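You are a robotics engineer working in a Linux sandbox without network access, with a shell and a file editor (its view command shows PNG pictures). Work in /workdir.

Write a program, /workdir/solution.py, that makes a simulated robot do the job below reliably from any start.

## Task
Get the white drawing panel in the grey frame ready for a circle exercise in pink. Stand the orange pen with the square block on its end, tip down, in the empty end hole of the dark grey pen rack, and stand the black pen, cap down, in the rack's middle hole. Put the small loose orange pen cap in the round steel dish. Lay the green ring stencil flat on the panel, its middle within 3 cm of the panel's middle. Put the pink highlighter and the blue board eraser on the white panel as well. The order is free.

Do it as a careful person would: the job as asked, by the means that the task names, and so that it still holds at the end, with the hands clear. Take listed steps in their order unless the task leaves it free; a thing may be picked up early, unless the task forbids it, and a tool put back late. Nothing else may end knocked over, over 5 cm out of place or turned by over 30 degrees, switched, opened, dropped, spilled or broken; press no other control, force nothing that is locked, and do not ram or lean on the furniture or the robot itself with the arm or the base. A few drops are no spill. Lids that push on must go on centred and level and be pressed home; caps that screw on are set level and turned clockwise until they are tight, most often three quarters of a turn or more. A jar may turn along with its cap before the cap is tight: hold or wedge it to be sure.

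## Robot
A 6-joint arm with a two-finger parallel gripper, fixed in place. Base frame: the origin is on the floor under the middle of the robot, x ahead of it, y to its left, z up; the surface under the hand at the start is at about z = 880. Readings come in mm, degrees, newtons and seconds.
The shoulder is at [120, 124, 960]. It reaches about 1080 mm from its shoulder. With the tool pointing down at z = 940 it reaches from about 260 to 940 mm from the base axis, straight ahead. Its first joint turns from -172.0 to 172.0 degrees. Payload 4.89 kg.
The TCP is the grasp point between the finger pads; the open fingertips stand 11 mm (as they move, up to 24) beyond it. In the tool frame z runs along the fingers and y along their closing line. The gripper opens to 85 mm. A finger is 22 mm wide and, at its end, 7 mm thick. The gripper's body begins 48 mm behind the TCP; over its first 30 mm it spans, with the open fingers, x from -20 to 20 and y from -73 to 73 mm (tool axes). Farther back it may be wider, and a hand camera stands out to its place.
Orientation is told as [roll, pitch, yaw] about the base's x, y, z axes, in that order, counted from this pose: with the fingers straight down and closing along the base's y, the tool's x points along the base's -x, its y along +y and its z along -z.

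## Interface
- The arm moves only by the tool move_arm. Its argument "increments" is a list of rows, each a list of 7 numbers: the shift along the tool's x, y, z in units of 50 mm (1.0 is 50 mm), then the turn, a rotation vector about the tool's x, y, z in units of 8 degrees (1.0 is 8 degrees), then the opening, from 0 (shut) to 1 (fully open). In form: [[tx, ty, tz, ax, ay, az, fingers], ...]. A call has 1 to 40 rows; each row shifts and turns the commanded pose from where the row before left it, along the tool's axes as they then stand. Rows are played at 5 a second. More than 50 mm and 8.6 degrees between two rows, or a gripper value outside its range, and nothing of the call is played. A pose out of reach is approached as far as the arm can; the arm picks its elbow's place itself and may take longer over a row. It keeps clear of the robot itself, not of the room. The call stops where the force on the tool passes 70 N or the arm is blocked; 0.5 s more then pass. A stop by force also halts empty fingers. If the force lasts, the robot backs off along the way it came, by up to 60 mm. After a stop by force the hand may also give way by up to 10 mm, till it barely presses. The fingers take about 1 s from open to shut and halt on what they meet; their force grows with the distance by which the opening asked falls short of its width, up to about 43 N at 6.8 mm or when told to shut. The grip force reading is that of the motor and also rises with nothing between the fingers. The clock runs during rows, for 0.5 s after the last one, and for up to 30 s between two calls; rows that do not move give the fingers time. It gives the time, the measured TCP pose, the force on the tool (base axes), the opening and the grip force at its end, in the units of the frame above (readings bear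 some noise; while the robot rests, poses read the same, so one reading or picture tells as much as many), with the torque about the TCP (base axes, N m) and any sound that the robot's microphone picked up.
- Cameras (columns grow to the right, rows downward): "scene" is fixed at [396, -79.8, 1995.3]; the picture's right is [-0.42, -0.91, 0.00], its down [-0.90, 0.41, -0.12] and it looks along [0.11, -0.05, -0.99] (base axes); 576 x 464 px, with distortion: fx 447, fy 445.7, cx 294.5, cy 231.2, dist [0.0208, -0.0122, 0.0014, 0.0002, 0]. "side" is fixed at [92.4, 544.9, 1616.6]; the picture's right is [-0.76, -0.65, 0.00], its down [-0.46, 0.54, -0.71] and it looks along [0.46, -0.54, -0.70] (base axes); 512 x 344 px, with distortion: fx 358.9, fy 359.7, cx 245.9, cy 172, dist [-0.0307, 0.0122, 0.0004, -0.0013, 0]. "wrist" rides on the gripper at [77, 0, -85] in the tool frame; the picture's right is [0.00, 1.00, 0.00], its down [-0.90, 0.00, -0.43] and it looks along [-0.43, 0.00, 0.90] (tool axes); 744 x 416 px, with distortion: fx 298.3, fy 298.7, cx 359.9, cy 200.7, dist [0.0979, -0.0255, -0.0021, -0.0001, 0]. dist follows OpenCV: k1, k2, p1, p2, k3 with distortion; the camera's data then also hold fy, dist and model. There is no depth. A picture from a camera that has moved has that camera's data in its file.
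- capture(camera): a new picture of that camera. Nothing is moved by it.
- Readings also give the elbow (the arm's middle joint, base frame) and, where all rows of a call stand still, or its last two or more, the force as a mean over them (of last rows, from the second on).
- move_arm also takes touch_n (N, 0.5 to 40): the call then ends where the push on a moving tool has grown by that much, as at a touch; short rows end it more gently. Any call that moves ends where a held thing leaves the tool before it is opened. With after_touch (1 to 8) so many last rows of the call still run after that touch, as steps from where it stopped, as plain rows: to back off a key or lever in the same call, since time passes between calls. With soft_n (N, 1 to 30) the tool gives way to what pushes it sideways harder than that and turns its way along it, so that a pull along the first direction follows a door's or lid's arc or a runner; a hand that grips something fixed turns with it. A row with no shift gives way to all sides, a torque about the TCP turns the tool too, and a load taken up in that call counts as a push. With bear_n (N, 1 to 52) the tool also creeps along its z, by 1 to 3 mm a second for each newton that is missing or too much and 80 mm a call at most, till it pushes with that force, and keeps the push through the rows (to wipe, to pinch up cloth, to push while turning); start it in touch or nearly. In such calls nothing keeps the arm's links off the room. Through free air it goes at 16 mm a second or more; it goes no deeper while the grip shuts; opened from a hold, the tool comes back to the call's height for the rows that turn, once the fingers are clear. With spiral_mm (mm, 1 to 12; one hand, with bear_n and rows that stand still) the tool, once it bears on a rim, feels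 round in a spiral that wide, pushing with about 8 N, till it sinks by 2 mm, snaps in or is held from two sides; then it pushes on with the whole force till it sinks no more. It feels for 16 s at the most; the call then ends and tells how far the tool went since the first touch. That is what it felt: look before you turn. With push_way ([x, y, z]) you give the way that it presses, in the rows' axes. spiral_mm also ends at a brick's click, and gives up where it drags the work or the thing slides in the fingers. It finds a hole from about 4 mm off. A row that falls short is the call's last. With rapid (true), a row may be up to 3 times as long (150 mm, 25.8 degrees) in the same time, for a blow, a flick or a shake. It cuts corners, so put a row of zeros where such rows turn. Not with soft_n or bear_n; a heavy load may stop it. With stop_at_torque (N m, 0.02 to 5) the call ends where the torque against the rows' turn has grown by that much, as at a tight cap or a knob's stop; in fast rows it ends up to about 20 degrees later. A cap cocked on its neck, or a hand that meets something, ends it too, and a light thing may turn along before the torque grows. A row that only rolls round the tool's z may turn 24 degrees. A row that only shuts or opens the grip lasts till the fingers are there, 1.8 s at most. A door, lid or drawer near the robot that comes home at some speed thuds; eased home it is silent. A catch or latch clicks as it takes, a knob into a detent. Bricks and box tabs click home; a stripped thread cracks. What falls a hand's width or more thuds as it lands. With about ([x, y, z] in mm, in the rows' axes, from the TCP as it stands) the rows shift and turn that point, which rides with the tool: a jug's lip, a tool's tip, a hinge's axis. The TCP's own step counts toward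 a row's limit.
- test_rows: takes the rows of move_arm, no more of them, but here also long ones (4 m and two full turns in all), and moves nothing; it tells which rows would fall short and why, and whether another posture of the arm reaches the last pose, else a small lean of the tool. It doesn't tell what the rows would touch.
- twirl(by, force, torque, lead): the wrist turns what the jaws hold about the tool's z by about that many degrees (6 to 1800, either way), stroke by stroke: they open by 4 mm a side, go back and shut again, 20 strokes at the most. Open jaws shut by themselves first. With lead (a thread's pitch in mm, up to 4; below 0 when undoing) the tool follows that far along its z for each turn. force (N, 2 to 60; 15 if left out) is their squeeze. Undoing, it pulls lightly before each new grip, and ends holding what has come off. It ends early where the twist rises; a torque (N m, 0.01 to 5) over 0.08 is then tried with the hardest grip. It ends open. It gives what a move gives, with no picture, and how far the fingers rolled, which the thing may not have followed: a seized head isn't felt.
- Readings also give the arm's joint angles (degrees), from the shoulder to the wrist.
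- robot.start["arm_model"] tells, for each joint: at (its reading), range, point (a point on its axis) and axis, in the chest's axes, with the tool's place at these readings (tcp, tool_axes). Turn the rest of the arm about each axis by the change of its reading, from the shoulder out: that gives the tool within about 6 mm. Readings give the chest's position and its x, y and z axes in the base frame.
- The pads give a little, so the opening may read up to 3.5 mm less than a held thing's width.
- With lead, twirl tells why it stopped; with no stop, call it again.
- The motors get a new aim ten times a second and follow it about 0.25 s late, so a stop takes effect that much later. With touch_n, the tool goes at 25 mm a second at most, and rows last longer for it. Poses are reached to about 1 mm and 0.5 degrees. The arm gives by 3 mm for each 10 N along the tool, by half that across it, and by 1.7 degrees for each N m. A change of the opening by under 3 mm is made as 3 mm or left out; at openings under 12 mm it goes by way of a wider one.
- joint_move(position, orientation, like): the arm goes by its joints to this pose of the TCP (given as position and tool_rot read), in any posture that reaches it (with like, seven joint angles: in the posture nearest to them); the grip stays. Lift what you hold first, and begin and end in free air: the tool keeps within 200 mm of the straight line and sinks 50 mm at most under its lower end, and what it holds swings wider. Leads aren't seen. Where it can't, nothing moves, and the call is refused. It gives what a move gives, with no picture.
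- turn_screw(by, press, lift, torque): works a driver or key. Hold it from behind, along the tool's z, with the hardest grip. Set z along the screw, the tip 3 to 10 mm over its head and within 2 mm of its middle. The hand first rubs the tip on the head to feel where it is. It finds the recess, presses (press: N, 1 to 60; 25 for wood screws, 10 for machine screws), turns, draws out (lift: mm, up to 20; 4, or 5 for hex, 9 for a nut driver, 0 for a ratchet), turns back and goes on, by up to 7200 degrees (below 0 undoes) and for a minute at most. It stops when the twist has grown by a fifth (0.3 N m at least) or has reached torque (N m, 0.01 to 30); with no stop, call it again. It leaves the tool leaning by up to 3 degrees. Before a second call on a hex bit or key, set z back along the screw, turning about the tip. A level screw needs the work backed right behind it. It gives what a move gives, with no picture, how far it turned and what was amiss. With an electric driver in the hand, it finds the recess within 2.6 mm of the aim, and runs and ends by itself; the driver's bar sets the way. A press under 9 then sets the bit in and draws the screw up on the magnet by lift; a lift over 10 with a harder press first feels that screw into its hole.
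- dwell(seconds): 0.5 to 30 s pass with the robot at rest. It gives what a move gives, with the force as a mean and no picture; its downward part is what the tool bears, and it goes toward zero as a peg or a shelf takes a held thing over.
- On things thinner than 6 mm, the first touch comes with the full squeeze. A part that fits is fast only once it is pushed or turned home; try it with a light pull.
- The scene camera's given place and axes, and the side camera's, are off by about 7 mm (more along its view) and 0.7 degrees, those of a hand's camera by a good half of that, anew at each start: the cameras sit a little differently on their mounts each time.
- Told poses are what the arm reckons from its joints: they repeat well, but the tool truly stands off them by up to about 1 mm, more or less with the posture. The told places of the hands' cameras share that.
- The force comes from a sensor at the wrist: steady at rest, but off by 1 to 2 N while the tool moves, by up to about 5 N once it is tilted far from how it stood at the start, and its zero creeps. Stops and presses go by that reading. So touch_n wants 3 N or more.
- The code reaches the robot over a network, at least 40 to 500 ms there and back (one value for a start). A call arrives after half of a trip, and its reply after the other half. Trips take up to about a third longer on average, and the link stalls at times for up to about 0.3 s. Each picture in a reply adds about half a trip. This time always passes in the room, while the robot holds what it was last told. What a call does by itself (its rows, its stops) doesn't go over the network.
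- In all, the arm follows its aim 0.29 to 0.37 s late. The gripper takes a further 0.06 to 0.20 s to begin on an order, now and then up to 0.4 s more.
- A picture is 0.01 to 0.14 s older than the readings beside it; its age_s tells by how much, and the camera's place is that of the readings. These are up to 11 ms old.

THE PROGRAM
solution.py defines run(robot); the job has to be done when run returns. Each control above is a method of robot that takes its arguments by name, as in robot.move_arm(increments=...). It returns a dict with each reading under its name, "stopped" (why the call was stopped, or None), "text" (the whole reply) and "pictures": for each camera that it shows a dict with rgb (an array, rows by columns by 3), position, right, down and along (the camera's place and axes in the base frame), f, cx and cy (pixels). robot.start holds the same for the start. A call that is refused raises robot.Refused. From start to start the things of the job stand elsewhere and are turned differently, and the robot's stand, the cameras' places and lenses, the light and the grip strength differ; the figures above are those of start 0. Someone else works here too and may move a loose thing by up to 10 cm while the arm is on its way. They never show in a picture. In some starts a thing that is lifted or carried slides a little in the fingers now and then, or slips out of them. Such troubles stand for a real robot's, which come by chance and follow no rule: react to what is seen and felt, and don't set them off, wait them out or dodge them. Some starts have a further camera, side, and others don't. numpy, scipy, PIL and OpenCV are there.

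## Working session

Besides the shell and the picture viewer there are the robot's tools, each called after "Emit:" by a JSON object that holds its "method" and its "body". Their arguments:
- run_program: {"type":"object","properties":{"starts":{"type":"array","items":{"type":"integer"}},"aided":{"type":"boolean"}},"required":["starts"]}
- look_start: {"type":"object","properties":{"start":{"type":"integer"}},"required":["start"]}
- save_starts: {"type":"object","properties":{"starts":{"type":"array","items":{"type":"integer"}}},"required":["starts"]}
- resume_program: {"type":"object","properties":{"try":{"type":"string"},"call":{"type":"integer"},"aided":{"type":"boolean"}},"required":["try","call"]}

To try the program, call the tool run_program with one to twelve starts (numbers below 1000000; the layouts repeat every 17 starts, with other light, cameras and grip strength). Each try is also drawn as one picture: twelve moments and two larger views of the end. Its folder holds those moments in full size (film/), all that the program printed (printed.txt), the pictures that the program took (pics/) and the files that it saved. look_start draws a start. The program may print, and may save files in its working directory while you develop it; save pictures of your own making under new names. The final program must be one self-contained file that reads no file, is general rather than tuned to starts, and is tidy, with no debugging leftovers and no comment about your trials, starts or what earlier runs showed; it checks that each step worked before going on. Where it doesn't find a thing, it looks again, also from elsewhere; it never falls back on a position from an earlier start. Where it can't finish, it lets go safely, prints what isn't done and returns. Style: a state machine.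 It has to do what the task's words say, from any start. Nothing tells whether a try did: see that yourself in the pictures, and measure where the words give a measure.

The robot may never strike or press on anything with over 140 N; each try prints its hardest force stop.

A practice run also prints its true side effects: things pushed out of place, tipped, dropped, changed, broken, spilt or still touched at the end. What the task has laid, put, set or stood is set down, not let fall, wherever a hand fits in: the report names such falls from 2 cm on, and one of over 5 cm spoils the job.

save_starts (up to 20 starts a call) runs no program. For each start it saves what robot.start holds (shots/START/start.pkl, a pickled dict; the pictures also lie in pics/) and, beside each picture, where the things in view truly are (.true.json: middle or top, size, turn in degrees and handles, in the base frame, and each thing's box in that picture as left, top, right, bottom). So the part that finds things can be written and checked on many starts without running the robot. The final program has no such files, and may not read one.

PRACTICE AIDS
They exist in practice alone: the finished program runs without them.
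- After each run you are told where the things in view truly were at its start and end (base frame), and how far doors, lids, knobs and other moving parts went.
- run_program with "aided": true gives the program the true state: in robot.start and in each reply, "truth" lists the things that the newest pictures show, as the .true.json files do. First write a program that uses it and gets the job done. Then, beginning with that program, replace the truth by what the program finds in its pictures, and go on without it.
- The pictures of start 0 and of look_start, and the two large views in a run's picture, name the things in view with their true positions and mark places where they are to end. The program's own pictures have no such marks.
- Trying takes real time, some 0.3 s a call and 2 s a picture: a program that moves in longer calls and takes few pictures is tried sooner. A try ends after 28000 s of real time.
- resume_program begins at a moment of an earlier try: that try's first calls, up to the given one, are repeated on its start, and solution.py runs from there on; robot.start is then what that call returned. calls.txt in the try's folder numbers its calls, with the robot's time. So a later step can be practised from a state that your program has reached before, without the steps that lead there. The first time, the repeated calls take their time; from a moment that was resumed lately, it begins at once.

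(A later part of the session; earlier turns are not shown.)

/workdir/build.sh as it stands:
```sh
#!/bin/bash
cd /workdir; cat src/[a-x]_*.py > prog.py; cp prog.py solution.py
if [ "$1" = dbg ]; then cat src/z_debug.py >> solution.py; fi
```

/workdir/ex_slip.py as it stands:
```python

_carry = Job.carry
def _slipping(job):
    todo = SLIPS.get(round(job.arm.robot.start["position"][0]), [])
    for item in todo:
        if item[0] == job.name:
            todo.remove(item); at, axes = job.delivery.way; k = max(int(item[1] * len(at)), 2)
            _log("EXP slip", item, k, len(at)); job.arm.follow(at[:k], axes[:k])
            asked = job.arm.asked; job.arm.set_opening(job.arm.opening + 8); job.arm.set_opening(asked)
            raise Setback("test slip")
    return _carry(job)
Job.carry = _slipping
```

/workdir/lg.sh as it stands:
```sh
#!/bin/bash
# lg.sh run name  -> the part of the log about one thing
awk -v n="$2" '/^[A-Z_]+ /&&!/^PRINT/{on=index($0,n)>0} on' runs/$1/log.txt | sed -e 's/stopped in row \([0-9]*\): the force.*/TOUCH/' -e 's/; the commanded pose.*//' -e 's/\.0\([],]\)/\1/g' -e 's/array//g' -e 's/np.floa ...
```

```bash
cd /workdir && cat mock.py
```

```text
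"""Control-flow fuzz: python mock.py module seed count rate"""
import sys,importlib,pickle,traceback,io,contextlib,copy,time,numpy as np
import t_plan
P=importlib.import_module(sys.argv[1]); from scipy.spatial.transform import Rotation
seed,count,rate=int(sys.argv[2]),int(sys.argv[3]),float(sys.argv[4])
Pose=P.Pose
class Refused(Exception): pass
class Robot:
    Refused=Refused
    def __init__(s,n,rng):
        s.start=pickle.load(open(f'shots/{n}/start.pkl','rb')); s.rng=rng; s.t=0; s.calls=0
        b=t_plan.setup(n); s.b=P.Bench(); s.b.seen={k:P.Sighting(P.MODELS[k][0],Pose(v.pose.at,v.pose.axes),0.9) for k,v in b.seen.items()}
        s.tool=Pose(np.array(s.start['position']),Rotation.from_euler('xyz',s.start['tool_rot'],degrees=True).as_matrix()@P.TOOL_DOWN); s.o=85.; s.held=None
    def bad(s,k=1): return s.rng.random()<rate*k
    def reply(s,stopped=None):
        s.calls+=1; assert s.calls<4000
        return dict(position=list(s.tool.at),tool_rot=list(Rotation.from_matrix(s.tool.axes@P.TOOL_DOWN).as_euler('xyz',degrees=True)),opening=s.o,stopped=stopped,time=s.t,contact_force=[0,0,0],grasp_force=0,pictures=s.start['pictures'])
    def capture(s,camera): return s.reply()
    def drop(s):
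        n,h=s.held; p=s.tool@h; s.held=None; m=s.b.seen[n].model
        hole=n in P.HOLE_OF and P.is_upright(p) and p.at[2]<975 and P.length((p.at-s.b.hole(P.HOLE_OF[n]))[:2])<8
        s.b.seen[n].pose=p if hole else s.b.resting(m,*p.at[:2],p.yaw)
    def move_arm(s,increments,touch_n=None,bear_n=None):
        assert 1<=len(increments)<=40
        if s.bad(0.1): raise Refused('no')
        for r in increments:
            assert P.length(r[:3])<=1.0001 and P.length(r[3:6])<=1.07 and 0<=r[6]<=1,r
            s.t+=0.2; old=s.tool; s.tool=s.tool@Pose(50*np.array(r[:3]),P.turn(r[3:6],8.)); want=85*r[6]
            if bear_n: s.b.seen['ring'].pose=s.b.resting(P.MODELS['ring'][0],*s.tool.at[:2],0)
            if s.held:
                s.b.seen[s.held[0]].pose=s.tool@s.held[1]
                if want>s.o+1: s.drop()
                elif s.bad(0.2): s.drop(); s.o=want; return s.reply('the held thing left the tool')
            if not s.held:
                for n in P.TASKS:
                    w=s.b.seen[n].model.width; q=s.tool.inverse()@s.b.pose(n)
                    if want<w<s.o and abs(q.at[1])<6 and P.length(q.at)<75 and abs(q.at[2])<70 and not s.bad(2): s.held=n,q; want=w; break
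                s.o=want
            if s.bad(0.02): return s.reply('force')
            if touch_n:
                pts=s.tool(P.fingertips(s.o)); d=(pts[:,2]-s.b.surface(pts)).min()
                if s.held: pts=s.b.pose(s.held[0])(P.hull(s.b.seen[s.held[0]].model)); d=min(d,(pts[:,2]-s.b.surface(pts)).min()+(0 if not P.is_upright(s.b.pose(s.held[0])) else -6))
                if d<0 or s.bad(0.1): s.tool=s.tool.shifted(-min(d,0)*P.Z); return s.reply('changed by as much as was asked')
        return s.reply()
R=None
if hasattr(P,'_log'): P.Arm.look.__closure__
def search(b,view,name,middle,radius):
    t=R.b.seen[name]
    if R.bad() or P.length((t.pose.at-middle)[:2])>radius or P.is_upright(t.pose): return []
    return [copy.copy(t)]
def maybe(v):
    if R.bad(): raise P.Setback('mock')
    return v
P.Bench.search=search; P.Bench.refresh=lambda *a:None; P.Bench.orient_rack=lambda *a:None
P.calibrate_mount=lambda *a: None if R.bad() else (Pose(np.zeros(3),np.eye(3)),880.)
P.fit_held=lambda view,model,tool,held: maybe(R.held[1] if R.held else held)
P.fit_hole=lambda view,hole: maybe(hole)
def standing(view,model,hole):
    p=[t.pose for t in R.b.seen.values() if t.model is model][0]
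    return p if P.is_upright(p) and not R.bad() else None
P.fit_standing=standing
P.fit_outline=lambda view,model,place,*a: P.Sighting(model,place(np.zeros(2)),float(bool(R.held)))
for i in (range(count) if len(sys.argv)<6 else [int(sys.argv[5])]):
    rng=np.random.default_rng([seed,i]); n=int(rng.integers(17)); R=Robot(n,rng); out=io.StringIO(); t0=time.time()
    try:
        with contextlib.redirect_stdout(out): P.run(R)
    except Exception: print(out.getvalue()[-600:]); traceback.print_exc()
    L=out.getvalue().splitlines()
    print(i,n,'calls',R.calls,'setbacks',sum('done' not in l for l in L),'unplaced',[k for k in P.TASKS if not R.b.in_place(k)],'said',sum('NOT' in l for l in L),'held' if R.held else '',f'o={R.o:.0f} z={R.tool.at[2]:.0f} {time.time()-t0:.0f}s',flush=True)
    if len(sys.argv)>5 and int(sys.argv[5])==i: print(out.getvalue())
```

```bash
cd /workdir && export OMP_NUM_THREADS=1 OPENBLAS_NUM_THREADS=1; sed -i "s/^    if len(sys.argv)>5 and int(sys.argv\[5\])==i: print(out.getvalue())/    if len(sys.argv)>5 and int(sys.argv[5])==i: print(out.getvalue()); [print(k,R.b.pose('panel').inverse()(v.pose.at).round(),round(v.pose.yaw-R.b.pose('panel').yaw)) for k,v in R.b.seen.items()]/" mock.py; (timeout 500 python mock.py solution 6 6 0.05 0 > o1.txt 2>&1; timeout 500 python mock.py solution 6 6 0.05 4 >> o1.txt 2>&1) & (timeout 560 python -X faulthandler -c "
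import faulthandler,sys,runpy; faulthandler.dump_traceback_later(400,exit=True); sys.argv='mock.py solution 5 5 0.15 2'.split(); runpy.run_path('mock.py')" > o2.txt 2>&1); wait; cat o1.txt | cut -c1-150; tail -n 30 o2.txt | cut -c1-150
```

```text
0 7 calls 244 setbacks 12 unplaced ['black pen'] said 1  o=85 z=1190 58s
black pen, insert: force
black pen, carry: the held thing left the tool
black pen, approach: there is no clear way to move it
orange pen, grasp: it is not in the fingers
orange pen, reach: the fingers met something on their way down
orange pen, carry: force
orange pen, carry: no
orange pen, set_down: the held thing left the tool
eraser, grasp: it is not in the fingers
ring, carry: the held thing left the tool
ring, carry: the held thing left the tool
black pen, approach: there is no clear way to move it
done: put the orange pen cap in the dish
NOT done: stand the black pen in the rack's middle hole
done: stand the orange pen in the rack's end hole
done: put the eraser on the panel
done: put the highlighter on the panel
done: lay the ring stencil in the middle of the panel

panel [0. 0. 0.] 0
rack [-258. -324.    0.] 90
cap [-376.   61.   28.] 60
black pen [-258. -324.    6.] 197
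orange pen [-258. -240.   74.] 71
dish [-376.   61.    0.] -73
ring [0. 0. 6.] -45
eraser [ 0. 80. 19.] 180
highlighter [ -0. -90.  14.] 0
4 4 calls 334 setbacks 15 unplaced ['black pen'] said 1  o=85 z=1190 107s
black pen, carry: the held thing left the tool
black pen, approach: force
black pen, carry: the held thing left the tool
black pen, carry: the held thing left the tool
black pen, approach: force
black pen, insert: the held thing left the tool
black pen, approach: force
black pen, approach: there is no clear way to move it
orange pen, reach: the fingers met something on their way down
eraser, reach: force
eraser, carry: the held thing left the tool
eraser, grasp: it is not in the fingers
eraser, carry: the held thing left the tool
ring, carry: the held thing left the tool
black pen, approach: there is no clear way to move it
done: put the orange pen cap in the dish
NOT done: stand the black pen in the rack's middle hole
done: stand the orange pen in the rack's end hole
done: put the eraser on the panel
done: put the highlighter on the panel
done: lay the ring stencil in the middle of the panel

panel [0. 0. 0.] 0
rack [-258. -324.    0.] 90
cap [-281.  243.   28.] 0
black pen [-258. -324.    6.] -64
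orange pen [-258. -240.   74.] 179
dish [-281.  243.    0.] -115
ring [-0.  0.  6.] -15
eraser [-0. 90. 19.] 0
highlighter [  0. -90.  14.] 0
highlighter, reach: the fingers met something on their way down
highlighter, recover: no
ring, grasp: it is not in the fingers
ring, reach: the fingers met something on their way down
ring, reach: the fingers met something on their way down
ring, reach: the fingers met something on their way down
ring, reach: the fingers met something on their way down
ring, reach: no
ring, drag: force
ring, reach: force
ring, carry: the held thing left the tool
ring, grasp: no
ring, reach: no
ring, finish: no
done: put the orange pen cap in the dish
NOT done: stand the black pen in the rack's middle hole
NOT done: stand the orange pen in the rack's end hole
done: put the eraser on the panel
done: put the highlighter on the panel
done: lay the ring stencil in the middle of the panel

panel [0. 0. 0.] 0
rack [-258. -324.    0.] 90
cap [-337.  190.   28.] -15
black pen [-372. -313.    6.] -6
orange pen [-272. -144.    9.] -13
dish [-337.  190.    0.] 151
ring [0. 0. 6.] 60
eraser [ 0. 80. 19.] 0
highlighter [  0. -90.  14.] 180
```

```bash
cd /workdir && ./build.sh dbg && cat ex_slip.py >> solution.py && cat >> solution.py <<'E'

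SLIPS = {604: [("black pen", 0.35), ("orange pen", 0.6)],
         525: [("black pen", 0.8), ("highlighter", 0.4)],
         13: [("black pen", 0.45), ("orange pen", 0.9), ("eraser", 0.7)],
         2: [("black pen", 0.5), ("cap", 0.9)],
         388: [("black pen", 0.3), ("orange pen", 0.1), ("eraser", 0.4)],
         -46: [("black pen", 0.55), ("highlighter", 0.6)]}
E
python -c "import ast;ast.parse(open('solution.py').read())"
```

```text
(no output)
```

Emit:
{"method": "run_program", "body": {"starts": [135,3,14,13,1,6], "aided": true}}

```text
start 135: the program ran to its end; ended at 650 s after 228 calls; force stops 0; side effects: none; picture: runs/026_start135/film.png
truly, at the start (base frame, mm): pen middle [759.0, 167.0, 894.0], turned 107.0 degrees; pen rack first hole top [490.0, -166.0, 886.0], turned -90.0 degrees; worn pen middle [382.0, -22.0, 886.0], turned -90.0 degrees; pen rack third hole top [490.0, -250.0, 886.0], turned -90.0 degrees; pen cap middle [490.0, 69.0, 893.0], turned -90.0 degrees; steel parts dish middle [371.0, 341.0, 901.0], turned 166.0 degrees; circle stencil middle [394.0, -523.0, 881.0], turned -57.0 degrees; white drawing panel top [748.0, 74.0, 885.0], turned -90.0 degrees; highlighter middle [763.0, -132.0, 888.0], turned -180.0 degrees; board eraser middle [857.0, -372.0, 894.0], turned 100.0 degrees; white drawing panel middle [748.0, 68.0, 884.0], turned -90.0 degrees; drawing frame middle [750.0, 75.0, 883.0], turned -90.0 degrees; pen middle [490.0, -208.0, 961.0], turned -86.0 degrees; wavy front clamp lever middle [640.0, 265.0, 894.0], turned to -0.0 degrees (shut 0.0, open 90.0); wavy contour stand middle [669.0, 296.0, 1019.0], turned -135.0 degrees; pen rack middle [490.0, -250.0, 914.0], turned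 -90.0 degrees
truly, at the end (base frame, mm): pen middle [487.0, -168.0, 954.0], turned 89.0 degrees; pen rack first hole top [490.0, -166.0, 886.0], turned -90.0 degrees; worn pen middle [490.0, -250.0, 961.0], turned -46.0 degrees; pen rack third hole top [490.0, -250.0, 886.0], turned -90.0 degrees; pen cap middle [371.0, 340.0, 907.0], turned -75.0 degrees; steel parts dish middle [371.0, 341.0, 901.0], turned 166.0 degrees; circle stencil middle [751.0, 73.0, 886.0], turned 3.0 degrees; white drawing panel top [748.0, 74.0, 885.0], turned -90.0 degrees; highlighter middle [752.0, -16.0, 893.0], turned -180.0 degrees; board eraser middle [751.0, 164.0, 899.0], turned 180.0 degrees; pen middle [490.0, -208.0, 961.0], turned -86.0 degrees; pen middle [490.0, -292.0, 961.0], turned -88.0 degrees; pen rack middle [490.0, -250.0, 914.0], turned -90.0 degrees; white drawing panel middle [748.0, 68.0, 884.0], turned -90.0 degrees; drawing frame middle [750.0, 75.0, 883.0], turned -90.0 degrees; pen cap middle [490.0, -251.0, 899.0], turned -46.0 degrees
truly, parts that move: wavy front clamp lever turns from 0 (shut) to 90 (open) degrees: -0 at the start, -0 to -0 on the way, -0 at the end; wavy rear clamp lever turns from 0 (shut) to 90 (open) degrees: -0 at the start, -0 to -0 on the way, -0 at the end; main switch turns from 0 (shut) to 90 (open) degrees: 90 at the start, 90 to 90 on the way, 90 at the end; spiral front clamp lever turns from 0 (shut) to 90 (open) degrees: -0 at the start, -0 to -0 on the way, -0 at the end; pen drawer slides from 0 (shut) to 400 (open) mm: 0 at the start, 0 to 0 on the way, 0 at the end; spiral rear clamp lever turns from 0 (shut) to 90 (open) degrees: -0 at the start, -0 to -0 on the way, -0 at the end; wand switch slides from 0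 (shut) to 8 (open) mm: 0 at the start, 0 to 0 on the way, 0 at the end; reset button slides from 0 (shut) to 4 (open) mm: -0 at the start, -0 to -0 on the way, -0 at the end
black pen, carry: test slip
orange pen, carry: test slip

start 3: the program ran to its end; ended at 560 s after 207 calls; force stops 0; side effects: none; picture: runs/026_start3/film.png
truly, at the start (base frame, mm): pen middle [759.0, 167.0, 894.0], turned 107.0 degrees; pen rack first hole top [490.0, -166.0, 886.0], turned -90.0 degrees; worn pen middle [382.0, -22.0, 886.0], turned -90.0 degrees; pen cap middle [490.0, 69.0, 893.0], turned -90.0 degrees; steel parts dish middle [465.0, 423.0, 901.0], turned -31.0 degrees; circle stencil middle [395.0, -512.0, 881.0], turned -57.0 degrees; white drawing panel top [748.0, 74.0, 885.0], turned -90.0 degrees; highlighter middle [660.0, -239.0, 888.0], turned 177.0 degrees; board eraser middle [822.0, -196.0, 894.0], turned -47.0 degrees; wavy contour stand middle [669.0, 296.0, 1019.0], turned -135.0 degrees; wavy front clamp lever middle [640.0, 265.0, 894.0], turned to -0.0 degrees (shut 0.0, open 90.0); white drawing panel middle [748.0, 68.0, 884.0], turned -90.0 degrees; pen middle [490.0, -208.0, 961.0], turned -86.0 degrees; drawing frame middle [750.0, 75.0, 883.0], turned -90.0 degrees; pen cap middle [319.0, -23.0, 885.0], turned -90.0 degrees; wavy rear clamp lever middle [690.0, 315.0, 894.0], turned to -0.0 degrees (shut 0.0, open 90.0)
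truly, at the end (base frame, mm): pen middle [492.0, -163.0, 954.0], turned 89.0 degrees; pen rack first hole top [490.0, -166.0, 886.0], turned -90.0 degrees; worn pen middle [489.0, -249.0, 961.0], turned -108.0 degrees; pen cap middle [461.0, 422.0, 907.0], turned -77.0 degrees; steel parts dish middle [465.0, 423.0, 901.0], turned -31.0 degrees; circle stencil middle [750.0, 76.0, 886.0], turned 2.0 degrees; white drawing panel top [748.0, 74.0, 885.0], turned -90.0 degrees; highlighter middle [751.0, -15.0, 893.0], turned 179.0 degrees; board eraser middle [752.0, 166.0, 899.0], turned -1.0 degrees; pen middle [490.0, -208.0, 961.0], turned -86.0 degrees; pen middle [490.0, -292.0, 961.0], turned -88.0 degrees; pen rack middle [490.0, -250.0, 914.0], turned -90.0 degrees; white drawing panel middle [748.0, 67.0, 884.0], turned -90.0 degrees; drawing frame middle [750.0, 75.0, 883.0], turned -90.0 degrees; pen cap middle [489.0, -249.0, 899.0], turned -108.0 degrees; pen middle [490.0, -334.0, 961.0], turned -93.0 degrees
truly, parts that move: wavy front clamp lever turns from 0 (shut) to 90 (open) degrees: -0 at the start, -0 to -0 on the way, -0 at the end; wavy rear clamp lever turns from 0 (shut) to 90 (open) degrees: -0 at the start, -0 to -0 on the way, -0 at the end; main switch turns from 0 (shut) to 90 (open) degrees: 90 at the start, 90 to 90 on the way, 90 at the end; light knob turns from 0 (shut) to 90 (open) degrees: 90 at the start, 90 to 90 on the way, 90 at the end; spiral front clamp lever turns from 0 (shut) to 90 (open) degrees: -0 at the start, -0 to -0 on the way, -0 at the end; reset button slides from 0 (shut) to 4 (open) mm: -0 at the start, -0 to -0 on the way, -0 at the end; spiral rear clamp lever turns from 0 (shut) to 90 (open) degrees: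 -0 at the start, -0 to -0 on the way, -0 at the end; pen drawer slides from 0 (shut) to 400 (open) mm: 0 at the start, 0 to 0 on the way, 0 at the end
black pen, carry: test slip
highlighter, carry: test slip

start 14: the program ran to its end; ended at 769 s after 248 calls; force stops 0; side effects: none; picture: runs/026_start14/film.png
truly, at the start (base frame, mm): pen middle [761.0, -454.0, 894.0], turned 62.0 degrees; pen rack first hole top [335.0, -499.0, 886.0], turned -135.0 degrees; worn pen middle [360.0, -321.0, 886.0], turned -135.0 degrees; pen rack third hole top [276.0, -559.0, 886.0], turned -135.0 degrees; pen cap middle [502.0, -333.0, 893.0], turned -135.0 degrees; steel parts dish middle [505.0, -158.0, 901.0], turned 161.0 degrees; circle stencil middle [-13.0, -641.0, 881.0], turned 95.0 degrees; white drawing panel top [687.0, -512.0, 885.0], turned -135.0 degrees; highlighter middle [376.0, -633.0, 888.0], turned -141.0 degrees; board eraser middle [502.0, -793.0, 894.0], turned -138.0 degrees; pen middle [216.0, -618.0, 961.0], turned -138.0 degrees; pen middle [246.0, -588.0, 961.0], turned -133.0 degrees; pen middle [306.0, -529.0, 961.0], turned -131.0 degrees; pen rack middle [276.0, -559.0, 914.0], turned -135.0 degrees
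truly, at the end (base frame, mm): pen middle [335.0, -496.0, 954.0], turned 44.0 degrees; pen rack first hole top [335.0, -499.0, 886.0], turned -135.0 degrees; worn pen middle [275.0, -559.0, 961.0], turned -153.0 degrees; pen rack third hole top [276.0, -559.0, 886.0], turned -135.0 degrees; pen cap middle [503.0, -158.0, 907.0], turned -120.0 degrees; steel parts dish middle [505.0, -158.0, 901.0], turned 161.0 degrees; circle stencil middle [689.0, -515.0, 886.0], turned 157.0 degrees; white drawing panel top [687.0, -512.0, 885.0], turned -135.0 degrees; highlighter middle [621.0, -574.0, 893.0], turned -45.0 degrees; board eraser middle [752.0, -450.0, 899.0], turned -45.0 degrees
truly, parts that move: wavy front clamp lever turns from 0 (shut) to 90 (open) degrees: -0 at the start, -0 to -0 on the way, -0 at the end; wavy rear clamp lever turns from 0 (shut) to 90 (open) degrees: -0 at the start, -0 to -0 on the way, -0 at the end; spiral front clamp lever turns from 0 (shut) to 90 (open) degrees: -0 at the start, -0 to -0 on the way, -0 at the end; pen drawer slides from 0 (shut) to 400 (open) mm: 0 at the start, 0 to 0 on the way, 0 at the end; main switch turns from 0 (shut) to 90 (open) degrees: 90 at the start, 90 to 90 on the way, 90 at the end; light knob turns from 0 (shut) to 90 (open) degrees: 90 at the start, 90 to 90 on the way, 90 at the end; spiral rear clamp lever turns from 0 (shut) to 90 (open) degrees: -0 at the start, -0 to -0 on the way, -0 at the end; emergency stop slides from 0 (shut) to 8 (open) mm: 0 at the start, 0 to 0 on the way, 0 at the end
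black pen, carry: test slip
orange pen, carry: test slip
eraser, reach: the fingers met something on their way down
eraser, carry: test slip

start 13: the program ran to its end; ended at 590 s after 203 calls; force stops 0; side effects: none; picture: runs/026_start13/film.png
truly, at the start (base frame, mm): pen middle [690.0, -454.0, 894.0], turned 62.0 degrees; pen rack first hole top [265.0, -499.0, 886.0], turned -135.0 degrees; worn pen middle [290.0, -321.0, 886.0], turned -135.0 degrees; pen cap middle [431.0, -333.0, 893.0], turned -135.0 degrees; steel parts dish middle [513.0, -139.0, 901.0], turned 106.0 degrees; circle stencil middle [125.0, -717.0, 881.0], turned -67.0 degrees; white drawing panel top [617.0, -512.0, 885.0], turned -135.0 degrees; highlighter middle [441.0, -703.0, 888.0], turned 128.0 degrees; board eraser middle [375.0, -790.0, 894.0], turned -11.0 degrees; pen middle [146.0, -618.0, 961.0], turned -138.0 degrees; pen middle [175.0, -588.0, 961.0], turned -133.0 degrees; pen middle [235.0, -529.0, 961.0], turned -131.0 degrees; pen rack middle [205.0, -559.0, 914.0], turned -135.0 degrees; light knob middle [25.0, -477.0, 785.0], turned to 90.0 degrees (shut 0.0, open 90.0)
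truly, at the end (base frame, mm): pen middle [268.0, -498.0, 954.0], turned 36.0 degrees; pen rack first hole top [265.0, -499.0, 886.0], turned -135.0 degrees; worn pen middle [206.0, -559.0, 961.0], turned 66.0 degrees; pen cap middle [499.0, -168.0, 907.0], turned -114.0 degrees; steel parts dish middle [513.0, -139.0, 901.0], turned 106.0 degrees; circle stencil middle [618.0, -513.0, 886.0], turned -37.0 degrees; white drawing panel top [616.0, -513.0, 885.0], turned -135.0 degrees; highlighter middle [557.0, -581.0, 893.0], turned 135.0 degrees; board eraser middle [680.0, -449.0, 899.0], turned -45.0 degrees; wavy contour stand middle [718.0, -299.0, 1019.0], turned -180.0 degrees; wavy front clamp lever middle [676.0, -300.0, 894.0], turned to -0.0 degrees (shut 0.0, open 90.0)
truly, parts that move: light knob turns from 0 (shut) to 90 (open) degrees: 90 at the start, 90 to 90 on the way, 90 at the end; wavy front clamp lever turns from 0 (shut) to 90 (open) degrees: -0 at the start, -0 to -0 on the way, -0 at the end; wavy rear clamp lever turns from 0 (shut) to 90 (open) degrees: -0 at the start, -0 to -0 on the way, -0 at the end; spiral front clamp lever turns from 0 (shut) to 90 (open) degrees: -0 at the start, -0 to -0 on the way, -0 at the end; pen drawer slides from 0 (shut) to 400 (open) mm: 0 at the start, 0 to 0 on the way, 0 at the end; main switch turns from 0 (shut) to 90 (open) degrees: 90 at the start, 90 to 90 on the way, 90 at the end; emergency stop slides from 0 (shut) to 8 (open) mm: 0 at the start, 0 to 0 on the way, 0 at the end; spiral rear clamp lever turns from 0 (shut) to 90 (open) degrees: -0 at the start, -0 to -0 on the way, -0 at the end
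cap, carry: test slip
black pen, carry: test slip
eraser, reach: the fingers met something on their way down

start 1: the program ran to its end; ended at 550 s after 210 calls; force stops 0; side effects: none; picture: runs/026_start1/film.png
truly, at the start (base frame, mm): pen middle [809.0, 117.0, 894.0], turned 107.0 degrees; pen rack first hole top [540.0, -216.0, 886.0], turned -90.0 degrees; worn pen middle [432.0, -72.0, 886.0], turned -90.0 degrees; pen rack third hole top [540.0, -300.0, 886.0], turned -90.0 degrees; pen cap middle [540.0, 19.0, 893.0], turned -90.0 degrees; steel parts dish middle [555.0, 199.0, 901.0], turned -93.0 degrees; circle stencil middle [504.0, -662.0, 881.0], turned -152.0 degrees; white drawing panel top [798.0, 24.0, 885.0], turned -90.0 degrees; highlighter middle [736.0, -252.0, 888.0], turned -63.0 degrees; board eraser middle [936.0, -243.0, 894.0], turned -41.0 degrees; pen middle [540.0, -384.0, 961.0], turned -93.0 degrees; pen middle [540.0, -342.0, 961.0], turned -88.0 degrees; pen middle [540.0, -258.0, 961.0], turned -86.0 degrees; pen rack middle [540.0, -300.0, 914.0], turned -90.0 degrees; light knob middle [354.0, -370.0, 785.0], turned to 90.0 degrees (shut 0.0, open 90.0); main switch middle [356.0, -270.0, 785.0], turned to 90.0 degrees (shut 0.0, open 90.0)
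truly, at the end (base frame, mm): pen middle [543.0, -216.0, 954.0], turned 90.0 degrees; pen rack first hole top [540.0, -216.0, 886.0], turned -90.0 degrees; worn pen middle [540.0, -300.0, 961.0], turned -107.0 degrees; pen rack third hole top [540.0, -300.0, 886.0], turned -90.0 degrees; pen cap middle [557.0, 201.0, 907.0], turned -75.0 degrees; steel parts dish middle [555.0, 199.0, 901.0], turned -93.0 degrees; circle stencil middle [800.0, 25.0, 886.0], turned -92.0 degrees; white drawing panel top [798.0, 25.0, 885.0], turned -90.0 degrees; highlighter middle [796.0, -66.0, 893.0], turned 0.0 degrees; board eraser middle [801.0, 114.0, 899.0], turned 0.0 degrees; pen middle [540.0, -258.0, 961.0], turned -86.0 degrees; wavy front clamp lever middle [691.0, 215.0, 894.0], turned to -0.0 degrees (shut 0.0, open 90.0); white drawing panel middle [798.0, 18.0, 884.0], turned -90.0 degrees; wavy contour stand middle [719.0, 246.0, 1019.0], turned -135.0 degrees; drawing frame middle [800.0, 25.0, 883.0], turned -90.0 degrees; pen middle [540.0, -342.0, 961.0], turned -88.0 degrees
truly, parts that move: light knob turns from 0 (shut) to 90 (open) degrees: 90 at the start, 90 to 90 on the way, 90 at the end; main switch turns from 0 (shut) to 90 (open) degrees: 90 at the start, 90 to 90 on the way, 90 at the end; wavy front clamp lever turns from 0 (shut) to 90 (open) degrees: -0 at the start, -0 to -0 on the way, -0 at the end; wavy rear clamp lever turns from 0 (shut) to 90 (open) degrees: -0 at the start, -0 to -0 on the way, -0 at the end; spiral front clamp lever turns from 0 (shut) to 90 (open) degrees: -0 at the start, -0 to -0 on the way, -0 at the end; pen drawer slides from 0 (shut) to 400 (open) mm: 0 at the start, 0 to 0 on the way, 0 at the end; spiral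 rear clamp lever turns from 0 (shut) to 90 (open) degrees: -0 at the start, -0 to -0 on the way, -0 at the end; emergency stop slides from 0 (shut) to 8 (open) mm: 0 at the start, 0 to 0 on the way, 0 at the end
black pen, carry: test slip
orange pen, carry: test slip
eraser, carry: test slip

start 6: the program ran to its end; ended at 598 s after 197 calls; force stops 0; side effects: highlighter was let fall 2 cm into its place; picture: runs/026_start6/film.png
truly, at the start (base frame, mm): pen middle [690.0, -525.0, 894.0], turned 62.0 degrees; pen rack first hole top [265.0, -570.0, 886.0], turned -135.0 degrees; worn pen middle [290.0, -391.0, 886.0], turned -135.0 degrees; pen cap middle [431.0, -403.0, 893.0], turned -135.0 degrees; steel parts dish middle [680.0, -193.0, 901.0], turned 44.0 degrees; circle stencil middle [57.0, -756.0, 881.0], turned 44.0 degrees; white drawing panel top [617.0, -583.0, 885.0], turned -135.0 degrees; highlighter middle [423.0, -802.0, 888.0], turned 170.0 degrees; board eraser middle [235.0, -799.0, 894.0], turned -7.0 degrees; pen middle [146.0, -689.0, 961.0], turned -138.0 degrees; pen middle [175.0, -659.0, 961.0], turned -133.0 degrees; pen middle [235.0, -600.0, 961.0], turned -131.0 degrees; pen rack middle [205.0, -629.0, 914.0], turned -135.0 degrees; light knob middle [25.0, -548.0, 785.0], turned to 90.0 degrees (shut 0.0, open 90.0)
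truly, at the end (base frame, mm): pen middle [268.0, -572.0, 954.0], turned 47.0 degrees; pen rack first hole top [265.0, -570.0, 886.0], turned -135.0 degrees; worn pen middle [204.0, -628.0, 961.0], turned 12.0 degrees; pen cap middle [680.0, -194.0, 907.0], turned -105.0 degrees; steel parts dish middle [680.0, -193.0, 901.0], turned 44.0 degrees; circle stencil middle [618.0, -585.0, 886.0], turned 104.0 degrees; white drawing panel top [617.0, -582.0, 885.0], turned -135.0 degrees; highlighter middle [540.0, -673.0, 893.0], turned 135.0 degrees; board eraser middle [561.0, -641.0, 899.0], turned -44.0 degrees
truly, parts that move: light knob turns from 0 (shut) to 90 (open) degrees: 90 at the start, 90 to 90 on the way, 90 at the end; wavy front clamp lever turns from 0 (shut) to 90 (open) degrees: -0 at the start, -0 to -0 on the way, -0 at the end; wavy rear clamp lever turns from 0 (shut) to 90 (open) degrees: -0 at the start, -0 to -0 on the way, -0 at the end; main switch turns from 0 (shut) to 90 (open) degrees: 90 at the start, 90 to 90 on the way, 90 at the end; spiral front clamp lever turns from 0 (shut) to 90 (open) degrees: -0 at the start, -0 to -0 on the way, -0 at the end; spiral rear clamp lever turns from 0 (shut) to 90 (open) degrees: -0 at the start, -0 to -0 on the way, -0 at the end; pen drawer slides from 0 (shut) to 400 (open) mm: 0 at the start, 0 to 0 on the way, 0 at the end; wand switch slides from 0 (shut) to 8 (open) mm: 0 at the start, 0 to 0 on the way, 0 at the end
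black pen, carry: test slip
highlighter, carry: test slip
```

```bash
cd /workdir; ls; wc -l src/*.py; cat build.sh; ./lg.sh 026_start6 highlighter | head -80
```

```text
an4.py
an4b.py
an4c.py
build.sh
dbgprog.py
ed.py
ex_drop.py
ex_ring.py
ex_ring2.py
ex_ring3.py
ex_ring4.py
ex_slip.py
exlib.py
fits.py
held.pkl
heldset.py
lg.sh
log.txt
mock.py
mont.py
o1.txt
o2.txt
o3.txt
pic.py
pics
prog.py
prog_old.py
replay.py
runs
shots
solution.py
src
src_bak1
src_bak2
start0
t_14.py
t_6.py
t_black.py
t_h.py
t_h2.py
t_k.py
t_mc.py
t_p.py
t_plan.py
t_r.py
t_rack.py
t_replay.py
t_ringplan.py
t_routes.py
t_scene.py
t_self.py
t_self2.py
t_self3.py
t_self4.py
t_stand.py
t_stuck.py
tl.py
v
vis.py
  105 src/a_head.py
  131 src/b_models.py
  308 src/c_vision.py
  189 src/d_cell.py
  258 src/e_arm.py
  268 src/f_plan.py
  377 src/g_job.py
   54 src/z_debug.py
 1690 total
#!/bin/bash
cd /workdir; cat src/[a-x]_*.py > prog.py; cp prog.py solution.py
if [ "$1" = dbg ]; then cat src/z_debug.py >> solution.py; fi
FIND highlighter
mv t=477.9 n=8 [375.6, -699.5, 1075.4] [-0.2, -25.2, -65.7] F[-1, 0.3, -0.3] o=84.7/85 g=0.1  
PIC 40 wrist t=477.9
search highlighter r=224 1.0s [(0.75, [419, -800, 887], 170), (0.75, [419, -800, 887], 170), (0.75, [419, -800, 887], 170)] true-est [ 4.3 -1.9  0.9]
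APPROACH highlighter
plan 2.1s (([ 414.7, -799.4,  906.3]), ([ 20.5,  -3.6, -97.8]), 1.5, 'goal', ([ 674.7, -528.7,  892.1]), 26)
mv t=485.2 n=13 [393.7, -795.7, 1008.7] [0.1, -12.1, -9.6] F[-0.7, 0.4, -0.2] o=84.7/85 g=0.0  
PIC 41 wrist t=485.2
search highlighter r=130 1.2s [(0.94, [419, -801, 887], 170), (0.94, [419, -801, 887], 170), (0.94, [419, -801, 887], 170)] true-est [ 4.2 -0.5  0.9]
plan 1.4s (([ 414.8, -800.8,  906.3]), ([ 20.5,  -3.7, -97.8]), 1.5, 'goal', ([ 674.7, -528.7,  892.1]), 26)
REACH highlighter
mv t=490.4 n=3 [393.7, -795.7, 1008.8] [0.1, -12.1, -9.6] F[-0.7, 0.6, -0.2] o=35.9/36 g=0.1  
mv t=492.4 n=5 [413.9, -800.4, 942.9] [0.1, -12.1, -10.1] F[-0.9, 0.1, -0.3] o=35.9/36 g=0.1  
mv t=496.1 n=17 touch [414, -800.6, 904.7] [0, -12.1, -10.1] F[-0.3, 0, 0.8] o=35.9/36 g=0.6 TOUCH
mv t=497.9 n=4 [413.8, -800.8, 907.4] [0.1, -12.1, -10.1] F[-0.5, 0.1, -0.6] o=35.9/36 g=0.0  
GRASP highlighter
mv t=500.1 n=3 [413.8, -800.8, 907.3] [0.1, -12.1, -10.6] F[-0.7, 0, -0.4] o=15.6/0 g=30.1  
EXP slip ('highlighter', 0.6) 15 26
mv t=504.3 n=16 [542.3, -666.3, 954.8] [-0.1, -11.8, -27.3] F[-0.8, -0.2, -0.9] o=15.6/0 g=29.9  
mv t=506.1 n=3 [542.2, -666.4, 954.8] [-0.1, -11.8, -27.3] F[-1, -0.2, -0.5] o=23.6/24 g=0.1  
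mv t=508.1 n=3 [542.2, -666.4, 954.8] [-0.1, -11.8, -27.3] F[-1.2, -0.3, -0.7] o=0.0/0 g=24.0  
PRINT highlighter, carry: test slip
RECOVER highlighter
mv t=509.5 n=2 [542.2, -666.4, 954.8] [-0.1, -11.8, -27.3] F[-1.1, -0.1, -0.6] o=0.0/0 g=24.4  
mv t=511.5 n=3 [542.2, -666.4, 954.8] [-0.1, -11.8, -27.3] F[-0.8, -0.4, -0.4] o=23.9/24 g=0.1  
mv t=513.4 n=5 [529.9, -660, 1018.4] [-0.1, -11.8, -27.3] F[-0.3, -0.2, -0.9] o=23.9/24 g=0.0  
mv t=516.3 n=3 [530, -660, 1018.4] [-0.1, -11.8, -27.3] F[-0.7, -0.1, -0.9] o=85.1/85 g=0.2  
FIND highlighter
mv t=519.0 n=9 [481.8, -577.9, 1075.1] [0, -24.9, -54.2] F[-1, -0.5, -0.4] o=85.1/85 g=0.1  
PIC 42 wrist t=519.0
search highlighter r=224 1.1s [(0.92, [538, -671, 892], 135), (0.92, [538, -671, 892], 135), (0.92, [538, -671, 892], 135)] true-est [ 2.4 -1.8  0.9]
CHOOSE highlighter
FIND highlighter
mv t=586.3 n=4 [474, -581.2, 1075.4] [-0.1, -25, -54.3] F[-0.7, 0.1, -0.6] o=84.0/85 g=0.1  
PIC 50 wrist t=586.3
search highlighter r=224 1.0s [(0.92, [537, -671, 892], 135), (0.92, [537, -671, 892], 135), (0.92, [537, -671, 892], 135)] true-est [ 2.5 -1.8  0.9]
CHOOSE highlighter
```

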